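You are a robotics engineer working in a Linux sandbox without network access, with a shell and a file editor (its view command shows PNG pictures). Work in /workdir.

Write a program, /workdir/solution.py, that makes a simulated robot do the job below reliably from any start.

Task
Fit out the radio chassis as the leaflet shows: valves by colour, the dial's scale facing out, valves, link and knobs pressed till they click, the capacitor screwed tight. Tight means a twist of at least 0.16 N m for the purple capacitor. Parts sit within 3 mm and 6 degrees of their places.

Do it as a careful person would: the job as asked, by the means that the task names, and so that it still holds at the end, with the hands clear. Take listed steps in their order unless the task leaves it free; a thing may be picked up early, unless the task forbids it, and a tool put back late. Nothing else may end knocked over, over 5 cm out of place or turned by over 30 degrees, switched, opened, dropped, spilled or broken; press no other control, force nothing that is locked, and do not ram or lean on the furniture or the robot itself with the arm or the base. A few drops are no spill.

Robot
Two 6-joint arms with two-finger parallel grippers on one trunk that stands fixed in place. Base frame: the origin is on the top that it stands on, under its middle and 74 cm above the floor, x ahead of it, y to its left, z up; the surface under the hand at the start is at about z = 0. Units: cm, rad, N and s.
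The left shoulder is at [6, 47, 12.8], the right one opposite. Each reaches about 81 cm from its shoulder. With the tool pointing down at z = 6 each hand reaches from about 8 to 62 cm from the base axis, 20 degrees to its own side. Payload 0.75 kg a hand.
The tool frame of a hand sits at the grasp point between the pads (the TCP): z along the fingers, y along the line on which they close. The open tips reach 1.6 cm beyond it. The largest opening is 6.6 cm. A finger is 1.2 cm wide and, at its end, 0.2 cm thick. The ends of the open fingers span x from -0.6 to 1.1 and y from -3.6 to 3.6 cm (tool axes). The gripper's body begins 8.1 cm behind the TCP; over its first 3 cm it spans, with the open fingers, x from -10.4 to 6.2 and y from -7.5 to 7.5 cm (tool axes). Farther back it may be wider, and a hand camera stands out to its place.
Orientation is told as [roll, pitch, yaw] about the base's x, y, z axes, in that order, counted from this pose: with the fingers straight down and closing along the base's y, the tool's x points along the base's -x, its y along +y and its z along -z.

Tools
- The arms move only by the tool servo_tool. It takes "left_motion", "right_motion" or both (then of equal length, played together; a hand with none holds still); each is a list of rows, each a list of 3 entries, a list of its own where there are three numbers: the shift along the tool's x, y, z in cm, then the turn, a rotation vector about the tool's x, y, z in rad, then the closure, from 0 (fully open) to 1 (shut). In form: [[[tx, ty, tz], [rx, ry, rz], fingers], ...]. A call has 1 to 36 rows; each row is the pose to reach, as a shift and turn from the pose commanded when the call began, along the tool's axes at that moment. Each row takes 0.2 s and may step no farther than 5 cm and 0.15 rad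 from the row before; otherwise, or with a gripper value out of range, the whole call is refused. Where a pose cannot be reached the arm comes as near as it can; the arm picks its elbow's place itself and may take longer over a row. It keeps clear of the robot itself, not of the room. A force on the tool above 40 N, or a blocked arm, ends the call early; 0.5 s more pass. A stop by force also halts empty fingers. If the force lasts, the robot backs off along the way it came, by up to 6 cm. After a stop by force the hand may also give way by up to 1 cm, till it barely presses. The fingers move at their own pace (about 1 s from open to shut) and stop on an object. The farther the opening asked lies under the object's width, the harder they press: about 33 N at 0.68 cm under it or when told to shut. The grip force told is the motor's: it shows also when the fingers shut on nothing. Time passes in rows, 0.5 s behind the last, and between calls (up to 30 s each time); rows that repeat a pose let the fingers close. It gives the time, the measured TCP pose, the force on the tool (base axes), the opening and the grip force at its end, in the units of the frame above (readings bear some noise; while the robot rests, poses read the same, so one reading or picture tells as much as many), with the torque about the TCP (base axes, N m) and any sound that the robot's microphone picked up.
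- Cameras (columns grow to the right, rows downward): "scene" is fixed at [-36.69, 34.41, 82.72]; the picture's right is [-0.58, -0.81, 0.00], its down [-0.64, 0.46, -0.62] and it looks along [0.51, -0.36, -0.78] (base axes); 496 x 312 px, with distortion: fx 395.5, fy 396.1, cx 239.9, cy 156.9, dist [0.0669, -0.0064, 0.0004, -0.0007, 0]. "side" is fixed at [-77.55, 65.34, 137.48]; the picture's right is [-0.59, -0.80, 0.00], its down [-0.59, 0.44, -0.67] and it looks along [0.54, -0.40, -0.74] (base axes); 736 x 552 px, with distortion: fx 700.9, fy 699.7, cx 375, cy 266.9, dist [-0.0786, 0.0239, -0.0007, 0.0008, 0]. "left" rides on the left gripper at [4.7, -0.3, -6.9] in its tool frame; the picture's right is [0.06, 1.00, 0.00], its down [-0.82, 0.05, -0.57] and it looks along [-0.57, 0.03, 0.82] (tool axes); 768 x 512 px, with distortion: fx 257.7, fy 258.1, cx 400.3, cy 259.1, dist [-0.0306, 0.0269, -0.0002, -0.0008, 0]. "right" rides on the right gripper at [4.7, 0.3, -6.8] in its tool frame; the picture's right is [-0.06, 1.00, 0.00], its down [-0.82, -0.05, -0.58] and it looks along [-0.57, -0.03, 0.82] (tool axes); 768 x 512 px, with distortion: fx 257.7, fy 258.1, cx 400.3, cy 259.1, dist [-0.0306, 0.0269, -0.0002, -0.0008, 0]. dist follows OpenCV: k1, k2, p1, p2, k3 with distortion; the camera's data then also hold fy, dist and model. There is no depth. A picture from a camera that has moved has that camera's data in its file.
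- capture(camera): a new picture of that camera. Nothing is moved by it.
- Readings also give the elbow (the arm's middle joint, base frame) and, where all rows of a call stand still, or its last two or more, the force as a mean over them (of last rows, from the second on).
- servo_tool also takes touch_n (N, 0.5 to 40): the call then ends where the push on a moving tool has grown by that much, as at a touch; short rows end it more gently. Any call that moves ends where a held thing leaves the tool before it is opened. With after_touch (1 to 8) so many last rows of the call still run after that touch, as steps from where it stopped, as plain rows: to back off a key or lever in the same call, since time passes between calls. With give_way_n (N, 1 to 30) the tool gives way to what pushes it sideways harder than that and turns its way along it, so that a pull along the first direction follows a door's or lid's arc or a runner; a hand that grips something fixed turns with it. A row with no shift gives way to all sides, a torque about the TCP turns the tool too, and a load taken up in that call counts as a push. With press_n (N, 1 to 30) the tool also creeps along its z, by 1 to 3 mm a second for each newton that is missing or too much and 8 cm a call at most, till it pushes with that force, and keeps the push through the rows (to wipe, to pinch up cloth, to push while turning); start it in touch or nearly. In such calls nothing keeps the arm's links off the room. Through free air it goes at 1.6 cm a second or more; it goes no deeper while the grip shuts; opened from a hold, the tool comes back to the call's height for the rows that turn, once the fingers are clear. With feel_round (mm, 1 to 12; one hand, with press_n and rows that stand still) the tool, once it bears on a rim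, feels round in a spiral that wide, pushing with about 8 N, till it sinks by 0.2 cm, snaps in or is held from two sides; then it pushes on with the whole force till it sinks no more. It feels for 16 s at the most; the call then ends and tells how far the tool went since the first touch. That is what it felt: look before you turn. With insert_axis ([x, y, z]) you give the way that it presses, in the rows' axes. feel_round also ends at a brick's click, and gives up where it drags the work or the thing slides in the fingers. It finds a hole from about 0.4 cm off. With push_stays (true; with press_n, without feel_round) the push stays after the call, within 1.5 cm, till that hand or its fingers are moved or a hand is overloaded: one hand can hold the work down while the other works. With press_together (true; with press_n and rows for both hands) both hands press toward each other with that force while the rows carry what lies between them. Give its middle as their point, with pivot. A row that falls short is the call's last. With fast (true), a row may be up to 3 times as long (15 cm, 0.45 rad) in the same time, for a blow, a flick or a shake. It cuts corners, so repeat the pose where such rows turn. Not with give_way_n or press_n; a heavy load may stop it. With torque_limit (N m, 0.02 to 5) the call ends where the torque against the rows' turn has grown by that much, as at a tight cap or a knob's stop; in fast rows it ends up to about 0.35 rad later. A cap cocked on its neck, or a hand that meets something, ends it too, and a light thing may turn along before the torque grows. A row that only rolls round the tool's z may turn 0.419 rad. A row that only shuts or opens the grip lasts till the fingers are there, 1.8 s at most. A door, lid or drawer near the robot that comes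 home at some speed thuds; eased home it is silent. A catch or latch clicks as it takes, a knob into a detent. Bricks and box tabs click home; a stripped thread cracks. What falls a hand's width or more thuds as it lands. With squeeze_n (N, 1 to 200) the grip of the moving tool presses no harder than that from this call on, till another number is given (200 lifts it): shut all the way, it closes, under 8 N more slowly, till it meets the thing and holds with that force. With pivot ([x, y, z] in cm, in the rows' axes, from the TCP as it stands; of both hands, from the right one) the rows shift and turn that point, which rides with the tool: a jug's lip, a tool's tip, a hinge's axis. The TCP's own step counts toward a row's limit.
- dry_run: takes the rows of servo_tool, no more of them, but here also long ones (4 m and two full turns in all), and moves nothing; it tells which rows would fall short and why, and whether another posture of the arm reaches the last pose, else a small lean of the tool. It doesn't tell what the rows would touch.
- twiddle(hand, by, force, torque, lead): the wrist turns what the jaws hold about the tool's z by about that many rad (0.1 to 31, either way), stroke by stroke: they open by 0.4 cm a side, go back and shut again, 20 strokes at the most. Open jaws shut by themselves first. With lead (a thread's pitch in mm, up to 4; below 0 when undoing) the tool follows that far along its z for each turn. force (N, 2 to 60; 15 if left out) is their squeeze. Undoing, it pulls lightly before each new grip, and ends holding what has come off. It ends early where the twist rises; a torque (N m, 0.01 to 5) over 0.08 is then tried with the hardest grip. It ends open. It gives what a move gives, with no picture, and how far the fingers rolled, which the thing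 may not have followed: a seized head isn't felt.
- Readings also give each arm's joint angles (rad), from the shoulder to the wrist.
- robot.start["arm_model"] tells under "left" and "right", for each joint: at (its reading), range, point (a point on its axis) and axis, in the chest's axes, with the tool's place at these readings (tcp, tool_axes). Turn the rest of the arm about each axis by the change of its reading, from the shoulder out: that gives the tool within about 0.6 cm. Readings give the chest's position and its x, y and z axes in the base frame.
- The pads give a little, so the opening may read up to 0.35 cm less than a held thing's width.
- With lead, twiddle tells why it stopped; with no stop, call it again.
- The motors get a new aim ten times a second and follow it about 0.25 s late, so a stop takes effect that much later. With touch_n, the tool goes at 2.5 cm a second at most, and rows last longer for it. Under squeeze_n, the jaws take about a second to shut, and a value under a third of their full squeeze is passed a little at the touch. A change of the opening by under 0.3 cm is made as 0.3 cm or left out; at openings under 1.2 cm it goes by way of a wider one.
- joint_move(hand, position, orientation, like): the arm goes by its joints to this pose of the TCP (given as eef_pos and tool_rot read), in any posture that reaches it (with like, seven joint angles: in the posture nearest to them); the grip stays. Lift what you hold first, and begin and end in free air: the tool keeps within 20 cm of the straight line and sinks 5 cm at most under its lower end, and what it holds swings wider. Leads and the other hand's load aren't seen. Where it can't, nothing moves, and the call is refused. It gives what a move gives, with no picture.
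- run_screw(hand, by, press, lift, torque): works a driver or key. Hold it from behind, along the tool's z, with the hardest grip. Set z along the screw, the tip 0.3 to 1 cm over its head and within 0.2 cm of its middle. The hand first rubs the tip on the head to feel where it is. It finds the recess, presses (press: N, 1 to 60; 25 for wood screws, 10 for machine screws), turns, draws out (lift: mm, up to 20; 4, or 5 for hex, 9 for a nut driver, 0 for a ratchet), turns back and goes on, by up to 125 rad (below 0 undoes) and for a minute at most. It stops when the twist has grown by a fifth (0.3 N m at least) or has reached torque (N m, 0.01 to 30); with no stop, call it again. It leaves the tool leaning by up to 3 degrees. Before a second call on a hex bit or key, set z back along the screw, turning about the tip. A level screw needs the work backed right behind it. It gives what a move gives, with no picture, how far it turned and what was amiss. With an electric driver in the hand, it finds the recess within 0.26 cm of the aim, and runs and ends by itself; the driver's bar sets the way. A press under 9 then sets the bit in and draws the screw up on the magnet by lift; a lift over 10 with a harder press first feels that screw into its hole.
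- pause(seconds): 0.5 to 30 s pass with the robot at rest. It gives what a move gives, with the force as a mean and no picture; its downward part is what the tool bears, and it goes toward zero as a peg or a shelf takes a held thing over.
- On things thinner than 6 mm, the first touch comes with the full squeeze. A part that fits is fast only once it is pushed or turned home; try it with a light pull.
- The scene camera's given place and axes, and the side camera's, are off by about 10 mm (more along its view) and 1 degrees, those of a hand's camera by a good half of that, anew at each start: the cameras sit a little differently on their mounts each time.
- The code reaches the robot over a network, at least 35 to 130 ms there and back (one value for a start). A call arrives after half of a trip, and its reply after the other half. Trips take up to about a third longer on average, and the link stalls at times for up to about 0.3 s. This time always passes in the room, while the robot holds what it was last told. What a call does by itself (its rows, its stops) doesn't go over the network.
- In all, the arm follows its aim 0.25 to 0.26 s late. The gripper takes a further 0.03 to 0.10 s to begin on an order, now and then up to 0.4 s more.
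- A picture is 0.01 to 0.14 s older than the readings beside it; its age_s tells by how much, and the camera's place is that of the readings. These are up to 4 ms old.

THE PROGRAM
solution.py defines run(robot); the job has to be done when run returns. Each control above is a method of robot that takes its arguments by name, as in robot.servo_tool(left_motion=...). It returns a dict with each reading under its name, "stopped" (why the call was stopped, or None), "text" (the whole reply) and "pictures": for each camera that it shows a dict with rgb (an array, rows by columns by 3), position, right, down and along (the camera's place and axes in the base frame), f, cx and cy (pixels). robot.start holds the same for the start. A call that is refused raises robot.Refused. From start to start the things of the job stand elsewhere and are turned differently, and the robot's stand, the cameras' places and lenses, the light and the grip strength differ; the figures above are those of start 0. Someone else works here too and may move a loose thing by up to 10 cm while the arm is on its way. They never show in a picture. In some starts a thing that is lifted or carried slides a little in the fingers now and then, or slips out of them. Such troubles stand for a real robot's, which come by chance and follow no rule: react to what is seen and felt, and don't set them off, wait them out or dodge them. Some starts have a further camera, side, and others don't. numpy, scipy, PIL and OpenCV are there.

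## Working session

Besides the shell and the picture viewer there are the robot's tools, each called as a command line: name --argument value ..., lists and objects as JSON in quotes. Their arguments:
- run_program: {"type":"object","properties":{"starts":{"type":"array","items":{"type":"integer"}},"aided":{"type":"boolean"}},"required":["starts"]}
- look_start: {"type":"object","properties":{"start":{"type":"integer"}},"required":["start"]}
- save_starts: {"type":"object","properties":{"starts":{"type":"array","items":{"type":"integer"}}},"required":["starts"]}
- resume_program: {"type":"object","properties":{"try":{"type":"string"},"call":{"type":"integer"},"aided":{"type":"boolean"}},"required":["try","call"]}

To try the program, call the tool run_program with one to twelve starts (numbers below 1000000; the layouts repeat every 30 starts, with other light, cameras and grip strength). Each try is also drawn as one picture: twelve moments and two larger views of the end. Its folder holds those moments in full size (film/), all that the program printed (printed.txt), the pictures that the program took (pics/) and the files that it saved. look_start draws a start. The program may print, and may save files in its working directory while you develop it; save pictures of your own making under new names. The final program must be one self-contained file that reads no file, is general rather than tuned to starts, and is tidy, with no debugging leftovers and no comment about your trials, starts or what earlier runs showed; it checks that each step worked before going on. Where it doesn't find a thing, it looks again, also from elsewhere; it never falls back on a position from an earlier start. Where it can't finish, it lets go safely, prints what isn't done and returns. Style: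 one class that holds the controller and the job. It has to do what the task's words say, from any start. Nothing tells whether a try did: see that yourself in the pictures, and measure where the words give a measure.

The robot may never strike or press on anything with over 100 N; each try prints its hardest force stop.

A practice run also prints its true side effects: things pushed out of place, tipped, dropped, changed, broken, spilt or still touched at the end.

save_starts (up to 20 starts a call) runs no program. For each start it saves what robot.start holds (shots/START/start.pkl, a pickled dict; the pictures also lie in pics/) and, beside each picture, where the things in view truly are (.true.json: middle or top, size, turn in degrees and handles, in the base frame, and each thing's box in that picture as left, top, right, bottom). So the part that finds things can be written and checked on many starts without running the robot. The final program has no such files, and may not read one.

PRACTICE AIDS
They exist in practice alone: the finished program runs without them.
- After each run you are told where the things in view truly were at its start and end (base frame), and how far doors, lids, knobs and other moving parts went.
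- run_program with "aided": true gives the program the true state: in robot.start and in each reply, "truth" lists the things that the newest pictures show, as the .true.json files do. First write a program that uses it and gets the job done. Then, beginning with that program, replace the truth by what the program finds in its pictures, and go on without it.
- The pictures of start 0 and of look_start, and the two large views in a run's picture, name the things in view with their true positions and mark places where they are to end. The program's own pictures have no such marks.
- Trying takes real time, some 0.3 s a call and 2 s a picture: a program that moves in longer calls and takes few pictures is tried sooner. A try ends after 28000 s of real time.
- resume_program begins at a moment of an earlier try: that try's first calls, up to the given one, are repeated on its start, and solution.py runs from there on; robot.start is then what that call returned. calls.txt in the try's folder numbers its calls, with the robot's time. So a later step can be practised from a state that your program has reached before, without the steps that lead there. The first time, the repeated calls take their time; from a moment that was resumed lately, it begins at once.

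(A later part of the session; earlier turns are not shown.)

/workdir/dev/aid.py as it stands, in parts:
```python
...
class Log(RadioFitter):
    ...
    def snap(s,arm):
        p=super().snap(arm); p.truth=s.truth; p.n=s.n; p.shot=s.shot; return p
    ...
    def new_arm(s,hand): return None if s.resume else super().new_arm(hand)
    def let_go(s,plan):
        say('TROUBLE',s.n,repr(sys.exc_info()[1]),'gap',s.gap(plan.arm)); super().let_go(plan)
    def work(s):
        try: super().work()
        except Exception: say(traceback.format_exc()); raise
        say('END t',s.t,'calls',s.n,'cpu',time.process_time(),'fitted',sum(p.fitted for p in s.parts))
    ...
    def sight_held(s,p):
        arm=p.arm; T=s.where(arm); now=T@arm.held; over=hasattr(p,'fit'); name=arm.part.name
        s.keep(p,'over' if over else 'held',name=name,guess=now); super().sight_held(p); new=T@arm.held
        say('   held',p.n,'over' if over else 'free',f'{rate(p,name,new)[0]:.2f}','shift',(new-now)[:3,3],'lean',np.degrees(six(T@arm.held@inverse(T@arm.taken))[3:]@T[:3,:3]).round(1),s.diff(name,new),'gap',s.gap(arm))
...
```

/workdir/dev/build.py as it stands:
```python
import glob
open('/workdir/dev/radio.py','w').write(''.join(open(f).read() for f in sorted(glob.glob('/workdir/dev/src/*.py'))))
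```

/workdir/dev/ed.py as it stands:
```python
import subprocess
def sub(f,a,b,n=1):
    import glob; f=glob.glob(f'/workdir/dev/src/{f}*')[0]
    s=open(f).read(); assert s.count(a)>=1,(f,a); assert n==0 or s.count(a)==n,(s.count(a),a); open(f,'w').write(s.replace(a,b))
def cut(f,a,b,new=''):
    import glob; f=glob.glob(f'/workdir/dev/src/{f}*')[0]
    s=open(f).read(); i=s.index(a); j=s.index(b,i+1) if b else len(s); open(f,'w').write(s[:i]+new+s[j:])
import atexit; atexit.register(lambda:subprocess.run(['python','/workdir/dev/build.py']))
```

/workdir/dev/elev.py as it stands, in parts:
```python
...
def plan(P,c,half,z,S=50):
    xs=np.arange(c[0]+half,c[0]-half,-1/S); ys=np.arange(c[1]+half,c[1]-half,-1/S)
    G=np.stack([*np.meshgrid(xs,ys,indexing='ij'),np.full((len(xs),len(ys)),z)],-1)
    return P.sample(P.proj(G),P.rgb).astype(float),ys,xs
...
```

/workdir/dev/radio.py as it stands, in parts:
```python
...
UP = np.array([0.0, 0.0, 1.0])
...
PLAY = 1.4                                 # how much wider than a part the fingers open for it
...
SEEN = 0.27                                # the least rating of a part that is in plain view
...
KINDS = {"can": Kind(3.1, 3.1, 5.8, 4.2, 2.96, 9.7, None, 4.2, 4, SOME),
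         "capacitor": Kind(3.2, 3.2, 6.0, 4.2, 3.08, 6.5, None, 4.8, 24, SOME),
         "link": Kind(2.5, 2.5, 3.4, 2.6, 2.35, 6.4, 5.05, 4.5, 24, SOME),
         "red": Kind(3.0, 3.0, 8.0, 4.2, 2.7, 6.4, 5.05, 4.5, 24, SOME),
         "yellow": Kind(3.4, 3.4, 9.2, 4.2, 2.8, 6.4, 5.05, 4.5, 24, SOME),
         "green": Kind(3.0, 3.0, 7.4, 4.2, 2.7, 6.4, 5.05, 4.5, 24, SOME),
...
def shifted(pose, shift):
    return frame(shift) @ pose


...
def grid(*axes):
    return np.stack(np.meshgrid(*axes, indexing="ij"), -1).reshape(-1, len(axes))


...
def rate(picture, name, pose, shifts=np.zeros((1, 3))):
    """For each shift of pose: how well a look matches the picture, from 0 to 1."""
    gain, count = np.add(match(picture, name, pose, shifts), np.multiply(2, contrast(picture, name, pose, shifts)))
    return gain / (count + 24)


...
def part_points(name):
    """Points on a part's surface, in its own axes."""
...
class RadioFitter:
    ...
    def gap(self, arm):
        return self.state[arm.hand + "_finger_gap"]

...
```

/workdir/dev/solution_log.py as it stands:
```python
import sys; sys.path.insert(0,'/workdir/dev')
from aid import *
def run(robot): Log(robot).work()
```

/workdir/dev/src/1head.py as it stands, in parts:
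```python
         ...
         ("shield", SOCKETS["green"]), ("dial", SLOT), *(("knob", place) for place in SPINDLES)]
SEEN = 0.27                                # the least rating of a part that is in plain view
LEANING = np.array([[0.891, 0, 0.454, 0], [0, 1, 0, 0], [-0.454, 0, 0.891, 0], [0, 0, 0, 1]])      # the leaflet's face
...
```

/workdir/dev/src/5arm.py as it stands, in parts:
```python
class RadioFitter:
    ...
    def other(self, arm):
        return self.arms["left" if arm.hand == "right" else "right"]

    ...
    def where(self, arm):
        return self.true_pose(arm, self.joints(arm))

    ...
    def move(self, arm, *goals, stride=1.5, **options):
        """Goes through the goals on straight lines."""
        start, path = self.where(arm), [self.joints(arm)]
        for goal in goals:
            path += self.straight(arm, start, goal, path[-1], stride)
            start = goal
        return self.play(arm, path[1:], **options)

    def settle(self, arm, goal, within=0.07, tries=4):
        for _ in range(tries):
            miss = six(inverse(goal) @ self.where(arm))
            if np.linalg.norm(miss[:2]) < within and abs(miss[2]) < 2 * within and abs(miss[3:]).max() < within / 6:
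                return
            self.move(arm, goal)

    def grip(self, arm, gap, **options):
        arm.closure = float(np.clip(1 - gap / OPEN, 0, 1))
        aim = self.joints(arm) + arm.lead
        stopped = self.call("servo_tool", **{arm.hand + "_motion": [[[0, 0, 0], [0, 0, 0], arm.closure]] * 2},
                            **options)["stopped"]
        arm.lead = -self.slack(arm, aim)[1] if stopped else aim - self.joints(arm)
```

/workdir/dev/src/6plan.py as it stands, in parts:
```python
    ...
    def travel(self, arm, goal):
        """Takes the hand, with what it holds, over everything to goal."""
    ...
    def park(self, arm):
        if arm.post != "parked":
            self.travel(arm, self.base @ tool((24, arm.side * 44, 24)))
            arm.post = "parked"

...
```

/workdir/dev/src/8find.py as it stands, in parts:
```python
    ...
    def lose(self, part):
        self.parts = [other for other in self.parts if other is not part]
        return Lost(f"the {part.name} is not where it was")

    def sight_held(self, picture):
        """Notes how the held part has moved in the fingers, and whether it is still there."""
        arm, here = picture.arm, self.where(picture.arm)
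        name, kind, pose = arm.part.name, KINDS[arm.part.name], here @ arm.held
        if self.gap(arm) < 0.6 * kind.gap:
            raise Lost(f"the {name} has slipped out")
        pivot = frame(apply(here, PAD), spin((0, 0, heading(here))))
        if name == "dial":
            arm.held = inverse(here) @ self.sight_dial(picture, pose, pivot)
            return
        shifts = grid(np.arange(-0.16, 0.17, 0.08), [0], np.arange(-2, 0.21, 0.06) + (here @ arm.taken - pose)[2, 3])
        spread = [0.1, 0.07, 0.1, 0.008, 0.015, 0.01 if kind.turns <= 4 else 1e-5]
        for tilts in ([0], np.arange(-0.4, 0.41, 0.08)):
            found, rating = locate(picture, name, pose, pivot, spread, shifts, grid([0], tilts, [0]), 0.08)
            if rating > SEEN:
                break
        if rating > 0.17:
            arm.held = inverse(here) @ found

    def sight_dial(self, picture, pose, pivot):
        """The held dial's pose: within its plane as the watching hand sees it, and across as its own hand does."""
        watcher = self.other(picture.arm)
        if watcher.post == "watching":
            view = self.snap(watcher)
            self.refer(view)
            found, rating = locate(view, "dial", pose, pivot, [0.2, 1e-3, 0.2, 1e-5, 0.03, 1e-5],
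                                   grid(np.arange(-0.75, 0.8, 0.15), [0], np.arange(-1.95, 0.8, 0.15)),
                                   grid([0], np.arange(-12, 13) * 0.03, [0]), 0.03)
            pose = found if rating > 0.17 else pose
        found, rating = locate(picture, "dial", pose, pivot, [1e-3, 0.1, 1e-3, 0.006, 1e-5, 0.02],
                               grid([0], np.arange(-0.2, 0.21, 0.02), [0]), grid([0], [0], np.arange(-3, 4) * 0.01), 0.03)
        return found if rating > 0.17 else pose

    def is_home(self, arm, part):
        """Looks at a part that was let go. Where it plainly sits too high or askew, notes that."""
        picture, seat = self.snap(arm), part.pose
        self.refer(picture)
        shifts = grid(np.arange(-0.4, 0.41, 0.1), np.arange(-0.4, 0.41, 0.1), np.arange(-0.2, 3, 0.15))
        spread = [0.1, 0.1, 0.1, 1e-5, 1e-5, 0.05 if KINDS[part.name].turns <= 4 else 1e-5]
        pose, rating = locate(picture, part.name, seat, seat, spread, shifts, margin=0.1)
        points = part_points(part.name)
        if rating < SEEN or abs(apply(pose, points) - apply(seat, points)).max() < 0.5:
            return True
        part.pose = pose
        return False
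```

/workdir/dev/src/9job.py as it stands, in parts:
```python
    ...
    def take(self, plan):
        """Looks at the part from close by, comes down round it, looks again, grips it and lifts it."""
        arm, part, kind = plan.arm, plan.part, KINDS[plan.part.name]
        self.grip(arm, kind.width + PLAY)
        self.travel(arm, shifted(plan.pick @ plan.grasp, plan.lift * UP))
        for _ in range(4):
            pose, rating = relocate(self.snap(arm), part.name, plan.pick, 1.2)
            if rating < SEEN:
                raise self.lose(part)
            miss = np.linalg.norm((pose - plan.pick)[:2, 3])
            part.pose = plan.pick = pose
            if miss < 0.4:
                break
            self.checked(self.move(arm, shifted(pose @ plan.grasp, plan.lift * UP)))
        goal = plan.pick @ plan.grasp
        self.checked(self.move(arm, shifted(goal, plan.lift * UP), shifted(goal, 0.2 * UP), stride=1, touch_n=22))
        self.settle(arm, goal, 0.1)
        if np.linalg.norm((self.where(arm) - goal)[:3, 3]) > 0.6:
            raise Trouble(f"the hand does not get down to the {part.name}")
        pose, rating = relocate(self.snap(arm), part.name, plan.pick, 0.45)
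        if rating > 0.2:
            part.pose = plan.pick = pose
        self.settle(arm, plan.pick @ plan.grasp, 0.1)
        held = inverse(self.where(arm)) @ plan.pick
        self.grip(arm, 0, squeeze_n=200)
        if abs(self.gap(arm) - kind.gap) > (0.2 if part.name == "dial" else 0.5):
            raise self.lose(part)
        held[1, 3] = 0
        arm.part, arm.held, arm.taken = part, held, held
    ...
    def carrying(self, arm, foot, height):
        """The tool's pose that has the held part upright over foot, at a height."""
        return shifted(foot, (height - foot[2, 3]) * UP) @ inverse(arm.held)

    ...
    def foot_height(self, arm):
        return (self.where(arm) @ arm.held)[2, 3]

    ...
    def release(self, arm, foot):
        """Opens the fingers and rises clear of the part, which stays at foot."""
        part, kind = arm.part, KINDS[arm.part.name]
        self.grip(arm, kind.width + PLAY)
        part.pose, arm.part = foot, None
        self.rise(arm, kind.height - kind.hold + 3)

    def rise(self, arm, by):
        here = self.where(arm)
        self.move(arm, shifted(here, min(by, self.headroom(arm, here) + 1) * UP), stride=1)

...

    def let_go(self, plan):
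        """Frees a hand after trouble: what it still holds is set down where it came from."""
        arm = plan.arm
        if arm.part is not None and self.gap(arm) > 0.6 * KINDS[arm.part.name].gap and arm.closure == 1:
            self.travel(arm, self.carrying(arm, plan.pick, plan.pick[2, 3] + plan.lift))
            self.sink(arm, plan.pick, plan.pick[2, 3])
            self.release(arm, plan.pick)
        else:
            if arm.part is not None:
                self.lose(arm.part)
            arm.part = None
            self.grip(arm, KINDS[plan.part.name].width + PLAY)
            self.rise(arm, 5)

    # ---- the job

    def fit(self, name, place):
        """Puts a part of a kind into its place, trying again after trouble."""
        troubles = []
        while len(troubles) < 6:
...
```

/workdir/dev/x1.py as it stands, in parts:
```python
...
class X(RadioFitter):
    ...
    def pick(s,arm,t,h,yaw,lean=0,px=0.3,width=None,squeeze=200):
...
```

View /tmp/a.png

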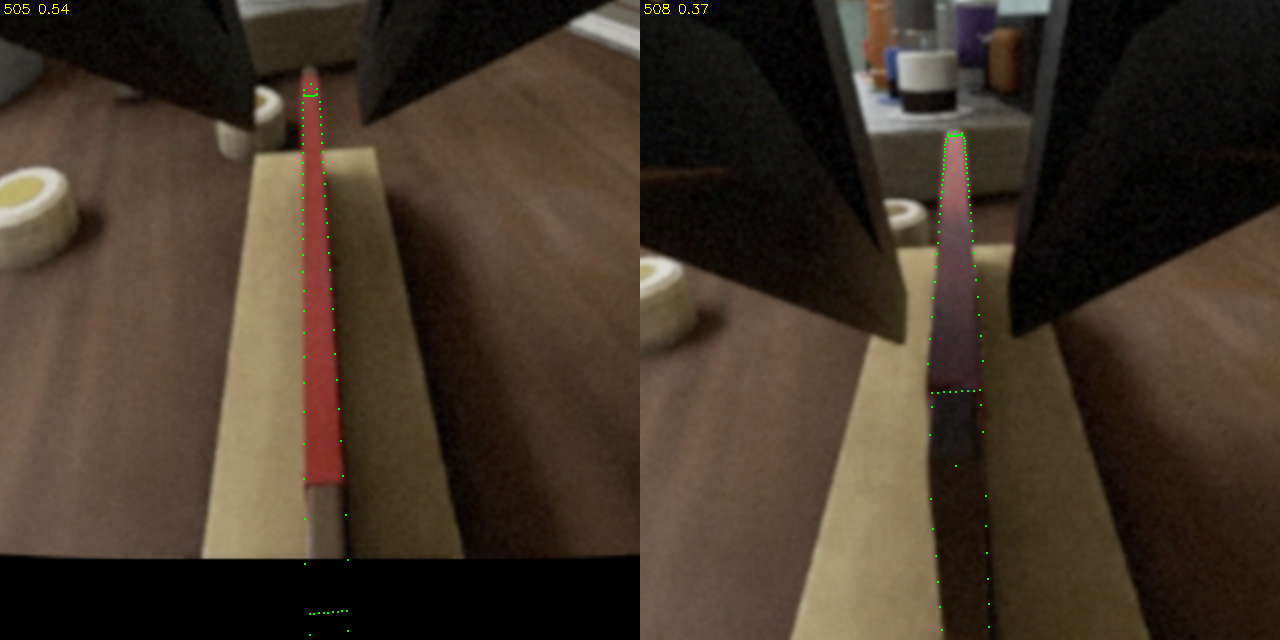

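```bash
cd /workdir/dev; K=can,capacitor,link,red,yellow,green,blue,white,shield,knob,dial; (time python lo4.py $K close,low 018_start4,018_start5,018_start6,018_start19 0.6) > /tmp/before.txt 2>&1; tail -70 /tmp/before.txt | grep -v "018_start50 .* dial"
```

```text
018_start19 518 knob close [-4.11 -4.92 -0.01] 0.0 0 0.04 
018_start59 113 can close [7.53 5.21 0.  ] 0.0 0 0.04 
('can', 'close') 32 med [ 0.08 -0.   -0.06  0.    0.62] mad [0.1  0.1  0.08 0.   0.09] max [7.53 5.21 0.27 0.  ] min 0.04
('can', 'low') 30 med [ 0.01 -0.04 -0.05  0.    0.56] mad [0.16 0.06 0.08 0.   0.1 ] max [0.22 0.26 0.27 0.  ] min 0.45
('capacitor', 'close') 10 med [ 0.12  0.   -0.11  0.    0.6 ] mad [0.14 0.1  0.05 0.   0.04] max [0.22 0.29 0.18 0.  ] min 0.47
('capacitor', 'low') 10 med [ 0.11 -0.04 -0.08  0.    0.56] mad [0.15 0.07 0.11 0.   0.03] max [0.22 0.25 0.23 0.  ] min 0.43
('link', 'close') 8 med [-0.02 -0.   -0.05  0.    0.52] mad [0.15 0.09 0.02 0.   0.03] max [0.16 0.16 0.14 0.  ] min 0.49
('link', 'low') 8 med [-0.02  0.02 -0.06  0.    0.5 ] mad [0.13 0.06 0.1  0.   0.03] max [0.17 0.14 0.15 0.  ] min 0.45
('yellow', 'close') 8 med [ 0.12 -0.02 -0.14  0.    0.4 ] mad [0.16 0.13 0.07 0.   0.06] max [0.25 0.17 0.31 0.  ] min 0.31
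('yellow', 'low') 8 med [ 0.04  0.01 -0.06  0.    0.49] mad [0.13 0.11 0.12 0.   0.02] max [0.17 0.24 0.25 0.  ] min 0.43
('green', 'close') 8 med [-0.02  0.01 -0.02  0.    0.47] mad [0.14 0.01 0.07 0.   0.02] max [0.26 0.14 0.1  0.  ] min 0.41
('green', 'low') 8 med [-0.01  0.02 -0.09  0.    0.46] mad [0.14 0.06 0.11 0.   0.03] max [0.26 0.15 0.21 0.  ] min 0.44
('red', 'close') 8 med [-0.01 -0.03 -0.05  0.    0.43] mad [0.14 0.06 0.09 0.   0.01] max [0.16 0.17 0.17 0.  ] min 0.38
('red', 'low') 8 med [-0.06 -0.01 -0.07  0.    0.48] mad [0.11 0.06 0.12 0.   0.01] max [0.2  0.13 0.16 0.  ] min 0.45
('white', 'close') 9 med [ 0.07 -0.05 -0.25  0.    0.32] mad [0.1  0.08 0.12 0.   0.06] max [0.25 0.17 0.35 0.  ] min 0.25
('white', 'low') 8 med [ 0.06 -0.   -0.25  0.    0.41] mad [0.03 0.09 0.06 0.   0.07] max [0.16 0.11 0.39 0.  ] min 0.31
('blue', 'close') 8 med [ 0.02 -0.04 -0.11  0.    0.4 ] mad [0.08 0.05 0.05 0.   0.04] max [0.14 0.1  0.23 0.  ] min 0.37
('blue', 'low') 8 med [-0.02 -0.02 -0.04  0.    0.48] mad [0.05 0.09 0.1  0.   0.03] max [0.24 0.09 0.2  0.  ] min 0.42
('shield', 'close') 8 med [-0.17  0.04 -0.02  0.    0.48] mad [0.18 0.04 0.09 0.   0.03] max [0.39 0.13 0.09 0.  ] min 0.42
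('shield', 'low') 8 med [-0.18  0.05 -0.01  0.    0.46] mad [0.21 0.09 0.06 0.   0.03] max [0.49 0.18 0.09 0.  ] min 0.43
('dial', 'close') 18 med [  0.46   1.37  -0.43 -44.89   0.4 ] mad [ 0.91  1.68  0.74 67.47  0.04] max [ 3.07  2.92  1.34 89.95] min 0.27
('dial', 'low') 12 med [ 0.   -0.04 -0.37  0.05  0.33] mad [0.11 0.19 0.15 0.44 0.08] max [ 1.46  2.5   1.38 89.86] min 0.06
('knob', 'close') 23 med [-0.05  0.02 -0.07  0.    0.69] mad [0.1  0.13 0.08 0.   0.03] max [4.11 4.92 0.2  0.  ] min 0.04
('knob', 'low') 21 med [-0.06 -0.02 -0.12  0.    0.58] mad [0.07 0.1  0.06 0.   0.05] max [0.22 0.18 0.36 0.  ] min 0.42

real	0m26.945s
user	0m27.606s
sys	0m0.571s
```

```bash
cd /workdir/dev; python - <<'E'
from ed import *
sub('3w','return gain / (count + 24)','return gain / (count.max() + 24)')
sub('9job','''            if rating < SEEN:
                raise self.lose(part)
            miss = np.linalg.norm((pose - plan.pick)[:2, 3])
''','''            miss = np.linalg.norm((pose - plan.pick)[:2, 3])
            if rating < (SEEN if miss > 0.6 else FAINT):
                raise self.lose(part)
''')
sub('9job','if rating > 0.2:','if rating > FAINT:')
sub('1head','SEEN = 0.27                                # the least rating of a part that is in plain view','SEEN, FAINT = 0.27, 0.19                   # the least rating of a part in plain view, and of one where it is expected')
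sub('8find','rating > 0.17','rating > FAINT',0)
E
K=can,capacitor,link,red,yellow,green,blue,white,shield,knob,dial; (time python lo4.py $K close,low 018_start4,018_start5,018_start6,018_start19 0.6) > /tmp/after.txt 2>&1; tail -70 /tmp/after.txt | grep -v "018_start50 .* dial";  python lo4.py dial close,low 016,018 0.35 | grep -v "018_start50 [56]"
```

```text
018_start19 518 knob close [-4.11 -4.92 -0.01] 0.0 0 0.04 
018_start59 113 can close [7.53 5.21 0.  ] 0.0 0 0.04 
('can', 'close') 32 med [ 0.08 -0.   -0.06  0.    0.62] mad [0.1  0.1  0.08 0.   0.09] max [7.53 5.21 0.27 0.  ] min 0.04
('can', 'low') 30 med [ 0.01 -0.04 -0.05  0.    0.56] mad [0.16 0.06 0.08 0.   0.1 ] max [0.22 0.26 0.27 0.  ] min 0.45
('capacitor', 'close') 10 med [ 0.12  0.   -0.11  0.    0.6 ] mad [0.14 0.1  0.05 0.   0.04] max [0.22 0.29 0.18 0.  ] min 0.47
('capacitor', 'low') 10 med [ 0.11 -0.04 -0.08  0.    0.56] mad [0.15 0.07 0.11 0.   0.03] max [0.22 0.25 0.23 0.  ] min 0.43
('link', 'close') 8 med [-0.02 -0.   -0.05  0.    0.52] mad [0.15 0.09 0.02 0.   0.03] max [0.16 0.16 0.14 0.  ] min 0.49
('link', 'low') 8 med [-0.02  0.02 -0.06  0.    0.5 ] mad [0.13 0.06 0.1  0.   0.03] max [0.17 0.14 0.15 0.  ] min 0.45
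('yellow', 'close') 8 med [ 0.12 -0.02 -0.14  0.    0.4 ] mad [0.16 0.13 0.07 0.   0.06] max [0.25 0.17 0.31 0.  ] min 0.31
('yellow', 'low') 8 med [ 0.04  0.01 -0.06  0.    0.49] mad [0.13 0.11 0.12 0.   0.02] max [0.17 0.24 0.25 0.  ] min 0.43
('green', 'close') 8 med [-0.02  0.01 -0.02  0.    0.47] mad [0.14 0.01 0.07 0.   0.02] max [0.26 0.14 0.1  0.  ] min 0.41
('green', 'low') 8 med [-0.01  0.02 -0.09  0.    0.46] mad [0.14 0.06 0.11 0.   0.03] max [0.26 0.15 0.21 0.  ] min 0.44
('red', 'close') 8 med [-0.01 -0.03 -0.05  0.    0.43] mad [0.14 0.06 0.09 0.   0.01] max [0.16 0.17 0.17 0.  ] min 0.38
('red', 'low') 8 med [-0.06 -0.01 -0.07  0.    0.48] mad [0.11 0.06 0.12 0.   0.01] max [0.2  0.13 0.16 0.  ] min 0.45
('white', 'close') 9 med [ 0.07 -0.05 -0.25  0.    0.32] mad [0.1  0.08 0.12 0.   0.06] max [0.25 0.17 0.35 0.  ] min 0.25
('white', 'low') 8 med [ 0.06 -0.   -0.25  0.    0.41] mad [0.03 0.09 0.06 0.   0.07] max [0.16 0.11 0.39 0.  ] min 0.31
('blue', 'close') 8 med [ 0.02 -0.04 -0.11  0.    0.4 ] mad [0.08 0.05 0.05 0.   0.04] max [0.14 0.1  0.23 0.  ] min 0.37
('blue', 'low') 8 med [-0.02 -0.02 -0.04  0.    0.48] mad [0.05 0.09 0.1  0.   0.03] max [0.24 0.09 0.2  0.  ] min 0.42
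('shield', 'close') 8 med [-0.17  0.04 -0.02  0.    0.48] mad [0.18 0.04 0.09 0.   0.03] max [0.39 0.13 0.09 0.  ] min 0.42
('shield', 'low') 8 med [-0.18  0.05 -0.01  0.    0.46] mad [0.21 0.09 0.06 0.   0.03] max [0.49 0.18 0.09 0.  ] min 0.43
('dial', 'close') 18 med [ -0.     0.73  -0.42 -44.89   0.4 ] mad [ 0.68  1.3   0.73 67.47  0.06] max [ 3.07  2.5   1.34 89.95] min 0.01
('dial', 'low') 12 med [ 0.   -0.04 -0.37  0.05  0.33] mad [0.11 0.19 0.15 0.44 0.08] max [ 1.46  2.5   1.38 89.86] min 0.06
('knob', 'close') 23 med [-0.05  0.02 -0.07  0.    0.69] mad [0.1  0.13 0.08 0.   0.03] max [4.11 4.92 0.2  0.  ] min 0.04
('knob', 'low') 21 med [-0.06 -0.02 -0.12  0.    0.58] mad [0.07 0.1  0.06 0.   0.05] max [0.22 0.18 0.36 0.  ] min 0.42

real	0m27.061s
user	0m27.823s
sys	0m0.466s
016_start44 447 dial close [-0.93 -0.22  0.16] 0.0 0 0.35 
016_start44 452 dial low [-0.08 -0.24 -0.35] 0.0 0 0.31 
016_start45 667 dial close [-0.56 -0.11 -0.1 ] 0.0 0 0.51 
016_start45 797 dial low [ 1.69 -0.15  0.17] 0.0 7 0.35 
016_start45 940 dial close [ 1.13 -0.08  0.25] 0.0 7 0.43 
016_start45 942 dial close [ 0.4  -0.15  0.04] 0.0 7 0.44 
016_start45 953 dial low [ 0.57 -0.21 -0.29] 0.0 7 0.34 
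018_start33 672 dial close [ 1.16 -0.32  0.42] 0.0 7 0.42 
018_start33 674 dial close [-0.37 -0.33  0.16] 8.1 7 0.55 
018_start33 678 dial low [-0.42 -0.43 -0.06] 8.0 7 0.34 
018_start41 463 dial low [-0.07 -0.03 -0.38] 0.1 0 0.43 
018_start50 458 dial low [-0.01 -0.06 -0.42] 0.1 0 0.38 
018_start53 536 dial close [-0.07  0.42 -0.1 ] 0.2 0 0.3 
018_start53 538 dial close [-0.05  0.37 -0.18] 0.0 0 0.42 
018_start62 451 dial low [-0.07 -0.13 -0.35] 0.2 0 0.28 
('dial', 'close') 39 med [-0.03 -0.04 -0.01  0.    0.43] mad [0.18 0.15 0.13 0.23 0.09] max [ 3.07  2.5   1.34 89.95] min 0.01
('dial', 'low') 27 med [-0.01 -0.08 -0.25  0.    0.38] mad [0.11 0.08 0.19 0.08 0.07] max [ 1.69  2.5   1.38 89.86] min 0.06
```

```bash
cd /workdir/dev; K=can,capacitor,link,red,yellow,green,blue,white,shield,knob,dial; python lo4.py $K home 016,018 0.45 2>&1 | tail -70
```

```text
016_start44 494 dial home [-0.1  0.  -0. ] 0.0 0 0.13 True
016_start45 1057 dial home [ 1.5 -0.1  1.4] 0.0 14 0.48 True
018_start19 290 yellow home [-0.14 -0.04 -0.05] 0.0 2 0.18 True
018_start33 709 dial home [-0.41  2.62 -1.  ] 0.0 54 0.1 True
018_start50 278 yellow home [ 0.14 -0.04 -0.05] 0.0 1 0.17 True
018_start53 468 white home [-0.14  0.04  0.  ] 0.0 2 0.18 True
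('can', 'home') 40 med [-0.    0.    0.    0.    0.51] mad [0.   0.   0.   0.   0.06] max [0.1 0.1 0.  0. ] min 0.35
('capacitor', 'home') 19 med [ 0.   -0.    0.    0.    0.47] mad [0.   0.   0.   0.   0.04] max [0. 0. 0. 0.] min 0.36
('link', 'home') 19 med [ 0.    0.   -0.05  0.    0.32] mad [0.   0.   0.   0.   0.03] max [0.   0.   0.05 0.  ] min 0.24
('white', 'home') 18 med [-0.02  0.04  0.   -1.    0.27] mad [0.1  0.07 0.   0.75 0.07] max [0.14 0.14 0.05 2.  ] min 0.18
('blue', 'home') 18 med [-0.   -0.   -0.05 -1.    0.33] mad [0.   0.   0.   1.5  0.11] max [0.29 0.08 0.1  4.  ] min 0.24
('green', 'home') 18 med [-0.   -0.   -0.05 -1.    0.35] mad [0.11 0.   0.   0.   0.05] max [0.14 0.07 0.1  2.  ] min 0.23
('yellow', 'home') 18 med [-0.   -0.   -0.05 -1.    0.28] mad [0.11 0.03 0.   0.   0.04] max [0.14 0.1  0.1  2.  ] min 0.17
('red', 'home') 18 med [ 0.    0.   -0.05 -1.5   0.32] mad [0.15 0.   0.   0.75 0.07] max [0.2 0.1 0.1 3. ] min 0.2
('shield', 'home') 18 med [ 0.  -0.   0.   0.   0.3] mad [0.   0.   0.   0.   0.03] max [0.09 0.09 0.   0.  ] min 0.26
('dial', 'home') 17 med [-0.1   0.   -0.    0.    0.33] mad [0.   0.   0.   0.   0.13] max [ 1.5   2.62  1.4  54.  ] min 0.1
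('knob', 'home') 48 med [-0.    0.    0.    0.    0.51] mad [0.   0.   0.   0.   0.07] max [0. 0. 0. 0.] min 0.22
```

```bash
cd /workdir/dev; python - <<'E'
from ed import *
sub('6plan','''        if arm.post != "parked":
''','''        if arm.post == "watching" and self.other(arm).part is None:
            self.park(self.other(arm))
        if arm.post != "parked":
''')
sub('8find','grid(np.arange(-0.75, 0.8, 0.15), [0], np.arange(-1.95, 0.8, 0.15))','grid(np.arange(-1.2, 1.3, 0.15), [0], np.arange(-1.95, 0.8, 0.15))')
sub('8find','''        points = part_points(part.name)
        if rating < SEEN''','''        if rating < 0.12 and not self.clicked:
            raise self.lose(part)
        points = part_points(part.name)
        if rating < SEEN''')
cut('9job','    def let_go','    # ---- the job','''    def let_go(self, plan):
        """Frees a hand after trouble: what it still holds is set down where it came from, or else right below."""
        arm, kind = plan.arm, KINDS[plan.part.name]
        if arm.part is not None and self.gap(arm) > 0.6 * kind.gap and arm.closure == 1:
            with contextlib.suppress(Trouble):
                self.travel(arm, self.carrying(arm, plan.pick, plan.pick[2, 3] + plan.lift))
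                self.sight_held(self.snap(arm))
                self.settle(arm, self.carrying(arm, plan.pick, plan.pick[2, 3] + 2.5))
            here = self.where(arm)
            self.move(arm, shifted(here, (plan.pick[2, 3] - self.foot_height(arm)) * UP), stride=0.4, touch_n=14)
            self.release(arm, self.where(arm) @ arm.held)
        else:
            if arm.part is not None:
                self.lose(arm.part)
            arm.part = None
            self.grip(arm, kind.width + PLAY)
            self.rise(arm, 5)

''')
E
cat > /workdir/solution.py <<'E'
import sys; sys.path.insert(0,'/workdir/dev')
from aid import *
Log.resume=('018_start33',499); Log.last=12
def run(robot): Log(robot).work()
E
grep -n "^STEP 1[01]" /workdir/runs/018_start33/say.txt; sed -n 495,503p /workdir/runs/018_start33/calls.txt | cut -c1-150; cat rec.py | head -30
```

```text
219:STEP 10 dial call 499
304:STEP 11 knob call 709
495 736.4 s servo_tool
496 737.4 s servo_tool
497 738.6 s servo_tool
498 740.2 s servo_tool
499 740.3 s capture
500 747.9 s servo_tool
501 748.0 s dry_run
502 748.1 s dry_run
503 749.5 s servo_tool
"""recording wrapper for development"""
import pickle, cv2, time, numpy as np
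class Rec:
    def __init__(s,robot):
        s.r=robot; s.Refused=robot.Refused; s.start=robot.start; s.n=0; s.rec('start',{},robot.start)
    def rec(s,name,kw,rep):
        e={k:v for k,v in rep.items() if k!='pictures'}
        e['pictures']={c:{**p,'rgb':cv2.imencode('.png',p['rgb'][...,::-1])[1]} for c,p in (rep.get('pictures') or {}).items()}
        e['call']=name; e['kw']=kw; e['n']=s.n
        with open('log.pkl','ab') as f: pickle.dump(e,f)
    def note(s,**kw):
        with open('log.pkl','ab') as f: pickle.dump(dict(call='note',n=s.n,pictures={},**kw),f)
    def __getattr__(s,name):
        def f(**kw):
            rep=getattr(s.r,name)(**kw); s.n+=1; s.rec(name,kw,rep); return rep
        return f
def say(*a):
    np.set_printoptions(suppress=True,precision=2,linewidth=200)
    with open('say.txt','a') as f: print(*a,file=f)
```

```bash
cd /workdir; sed -i 's/499/498/' solution.py
```

```text
(no output)
```

resume_program --try "018_start33" --call 498 --aided true

```text
start 33: the program ran to its end; ended at 853 s after 77 calls; force stops 0; side effects: none; picture: runs/019_start33/film.png
truly, at the start (base frame, cm): copper valve shield middle [4.9, 31.6, 3.3], turned -80.0 degrees; square coil can middle [27.4, -10.4, 2.9], turned -67.0 degrees; square coil can middle [26.1, -18.3, 2.9], turned -101.0 degrees; tuning dial plate middle [16.1, -22.6, 3.4], turned -103.0 degrees; red radio valve middle [25.0, 44.7, 4.8], turned -111.0 degrees; yellow radio valve middle [33.0, 48.3, 5.4], turned -111.0 degrees; green radio valve middle [27.2, 50.5, 4.5], turned -111.0 degrees; blue radio valve middle [28.5, 36.7, 5.2], turned -111.0 degrees; white radio valve middle [30.7, 42.5, 5.8], turned -111.0 degrees; voltage link middle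 [22.7, 39.0, 2.5], turned -111.0 degrees; purple capacitor middle [37.4, -26.7, 3.0], turned -61.0 degrees; radio knob middle [7.6, -14.4, 1.0], turned -102.0 degrees; radio knob middle [15.9, -11.1, 1.0], turned -80.0 degrees; radio knob middle [8.8, -27.7, 1.0], turned -104.0 degrees; valve block middle [27.8, 43.6, 1.0], turned -111.0 degrees; radio loudspeaker middle [53.0, 58.0, 3.4], turned -75.0 degrees
truly, at the end (base frame, cm): copper valve shield middle [19.4, 10.0, 7.7], turned -108.0 degrees; square coil can middle [25.8, 16.6, 7.1], turned -90.0 degrees; square coil can middle [25.8, 23.0, 7.1], turned -89.0 degrees; tuning dial plate middle [12.3, 17.9, 7.0], turned -90.0 degrees; red radio valve middle [19.4, 22.4, 8.4], turned 159.0 degrees; yellow radio valve middle [19.4, 16.2, 9.1], turned -171.0 degrees; green radio valve middle [19.4, 10.0, 8.1], turned 129.0 degrees; blue radio valve middle [19.4, 3.8, 8.8], turned -171.0 degrees; white radio valve middle [19.4, -2.4, 9.4], turned -171.0 degrees; voltage link middle [25.8, 4.6, 6.1], turned 159.0 degrees; purple capacitor middle [25.8, 10.4, 7.4], turned 29.0 degrees; radio knob middle [12.8, 7.0, 5.7], turned -132.0 degrees; radio knob middle [15.9, -11.1, 1.0], turned -80.0 degrees; radio knob middle [8.8, -27.7, 1.0], turned -104.0 degrees; valve block middle [27.8, 43.6, 1.0], turned -111.0 degrees; dial block middle [16.1, -22.6, 1.0], turned -103.0 degrees
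The chassis is fitted out.
```

```bash
cd /workdir; cat runs/019_start33/say.txt
```

```text
STEP 10 dial call 501
PLAN dial right lean 0.55 yaw 77/90 cost 3.3 from [ -2.9  -32.64   0.6 ] call 504 t 748 cpu 0.2/1
   look 507 1.2 0.53 shift [-0.19  0.27 -0.04] true-est [ 0.19 -0.23  0.04] dyaw -0.1 tilt 0
   look 510 0.45 0.37 shift [-0.07 -0.07  0.09] true-est [ 0.26 -0.17 -0.06] dyaw -0.3 tilt 0
      own 0.36 shift [ 0.06 -0.01  0.  ] tilt -0.0 true-est [ 0.2  -0.04 -0.02] 0
   held 514 free 0.35 shift [ 0.06 -0.01  0.  ] lean [0.1 0.  0.1] true-est [ 0.18 -0.04 -0.02] dyaw -0.5 tilt 0 gap 0.27
   refer 41 0.68 shift [ 0.   -0.09 -0.07] rot [ 0.23  0.18 -0.28]
   refer 63 0.38 shift [ 0.03  0.12 -0.08] rot [0.24 0.06 0.23]
      watch 0.46 shift [-0.   -0.03  0.04] tilt 1.7 true-est [-0.04  0.16  0.05] 0
      own 0.38 shift [-0.05  0.   -0.  ] tilt 1.7 true-est [0.   0.16 0.05] 0
   held 518 over 0.35 shift [-0.05 -0.03  0.04] lean [ 0.1 -1.3  0.4] true-est [0.   0.08 0.05] dyaw 0.4 tilt 0 gap 0.27
   refer 37 0.65 shift [ 0.06 -0.03 -0.08] rot [ 0.06 -0.06 -0.13]
   refer 71 0.44 shift [ 0.1  -0.11 -0.01] rot [0.1  0.   0.23]
      watch 0.46 shift [0.   0.06 0.12] tilt 9.6 true-est [-0.06  0.09  0.1 ] 8
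      own 0.39 shift [-0.04  0.   -0.  ] tilt 9.6 true-est [-0.02  0.09  0.1 ] 8
   held 524 over 0.37 shift [-0.04  0.06  0.12] lean [-0.  -1.8  0.4] true-est [-0.04 -0.37 -0.73] dyaw -0.1 tilt 8 gap 0.27
      sink True to 6.9 off [-0.09 -0.08] z 6.81
   refer 33 0.46 shift [0.   0.02 0.  ] rot [-0.01  0.    0.09]
      watch 0.38 shift [-0.   -0.03  0.  ] tilt -0.2 true-est [-0.02  0.1  -0.01] 1
      own 0.43 shift [ 0.01 -0.   -0.  ] tilt -0.2 true-est [-0.03  0.1  -0.01] 1
   held 535 free 0.41 shift [ 0.01 -0.03  0.  ] lean [-0.  -0.9  0.5] true-est [-0.03  0.1  -0.06] dyaw 0.1 tilt 1 gap 0.27
      press 8 [-0.01 -0.11 -0.01] [0.6, 2.4, 9.8]
      press 4 [-0.02 -0.11 -0.01] [0.5, 2.8, 9.7]
   refer 36 0.51 shift [-0.    0.01  0.  ] rot [ 0.04 -0.04  0.01]
      watch 0.30 shift [ 0.    0.01 -0.06] tilt 0.4 true-est [-0.01  0.02  0.07] 0
      own 0.38 shift [ 0. -0.  0.] tilt 0.4 true-est [-0.01  0.02  0.07] 0
   held 540 free 0.36 shift [ 0.    0.01 -0.06] lean [-0.1 -1.4  0.4] true-est [-0.    0.    0.07] dyaw 0.1 tilt 0 gap 0.27
      slot True [-0.02 -0.1  -0.07] [0.5, 2.8, 9.7]
   refer 38 0.54 shift [-0.02  0.01 -0.01] rot [-0.02  0.    0.06]
   HOME dial True 0.43 [0. 0. 0.] true-est [-0.02 -0.1   0.  ] dyaw 0.0 tilt 0
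STEP 11 knob call 544
PLAN knob right lean 0.20 yaw 90/60 cost 2.6 from [-11.4  -24.35   0.  ] call 548 t 813 cpu 1.8/6
   look 551 1.2 0.72 shift [-0.17  0.02  0.02] true-est [ 0.17 -0.07 -0.02] tilt 0
   look 554 0.45 0.60 shift [-0.04  0.01  0.02] true-est [ 0.21 -0.09 -0.04] tilt 0
   held 558 free 0.53 shift [0.01 0.07 0.03] lean [-0.  -0.8  0. ] true-est [ 0.19 -0.12 -0.05] tilt 0 gap 2.75
   refer 61 0.47 shift [ 0.01 -0.02 -0.08] rot [ 0.15 -0.03 -0.01]
   held 560 over 0.51 shift [-0.02 -0.01 -0.02] lean [-0.1 -1.   0. ] true-est [ 0.02 -0.02  0.04] tilt 1 gap 2.75
   refer 70 0.57 shift [-0.01 -0.04 -0.09] rot [ 0.1  -0.14  0.05]
   held 565 over 0.51 shift [-0.    0.02  0.  ] lean [-0.1 -1.1  0. ] true-est [ 0.04 -0.01  0.12] tilt 2 gap 2.75
   refer 65 0.53 shift [-0.04 -0.04 -0.03] rot [-0.06 -0.05  0.08]
   held 567 over 0.51 shift [ 0.04 -0.   -0.  ] lean [-0.1 -1.2  0. ] true-est [0.12 0.01 0.17] tilt 2 gap 2.75
      sink True to 5.2 off [-0.03  0.03] z 5.37
      press 8 [-0.07 -0.03 -0.09] [0.9, 5.4, 9.9]
   HEARD 571 snap
      press 13 [-0.07 -0.02 -0.14] [-0.4, 4.1, 21.4]
      press 4 [-0.08 -0.03 -0.15] [-0.8, -3.5, 8.6]
   seat True [-0.08 -0.03 -0.15] force [-0.8, -3.5, 8.6]
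   refer 86 0.66 shift [-0.03  0.1   0.08] rot [-0.28 -0.02 -0.26]
   HOME knob True 0.45 [0. 0. 0.] true-est [0. 0. 0.] tilt 0
STEP 12 knob call 575
STEP 13 knob call 575
END t 852.8 calls 576 cpu 6.417104461 fitted 12
```

```bash
cd /workdir; cp dev/solution_log.py solution.py; rm -rf /tmp/src_020; cp -r dev/src /tmp/src_020
```

```text
(no output)
```

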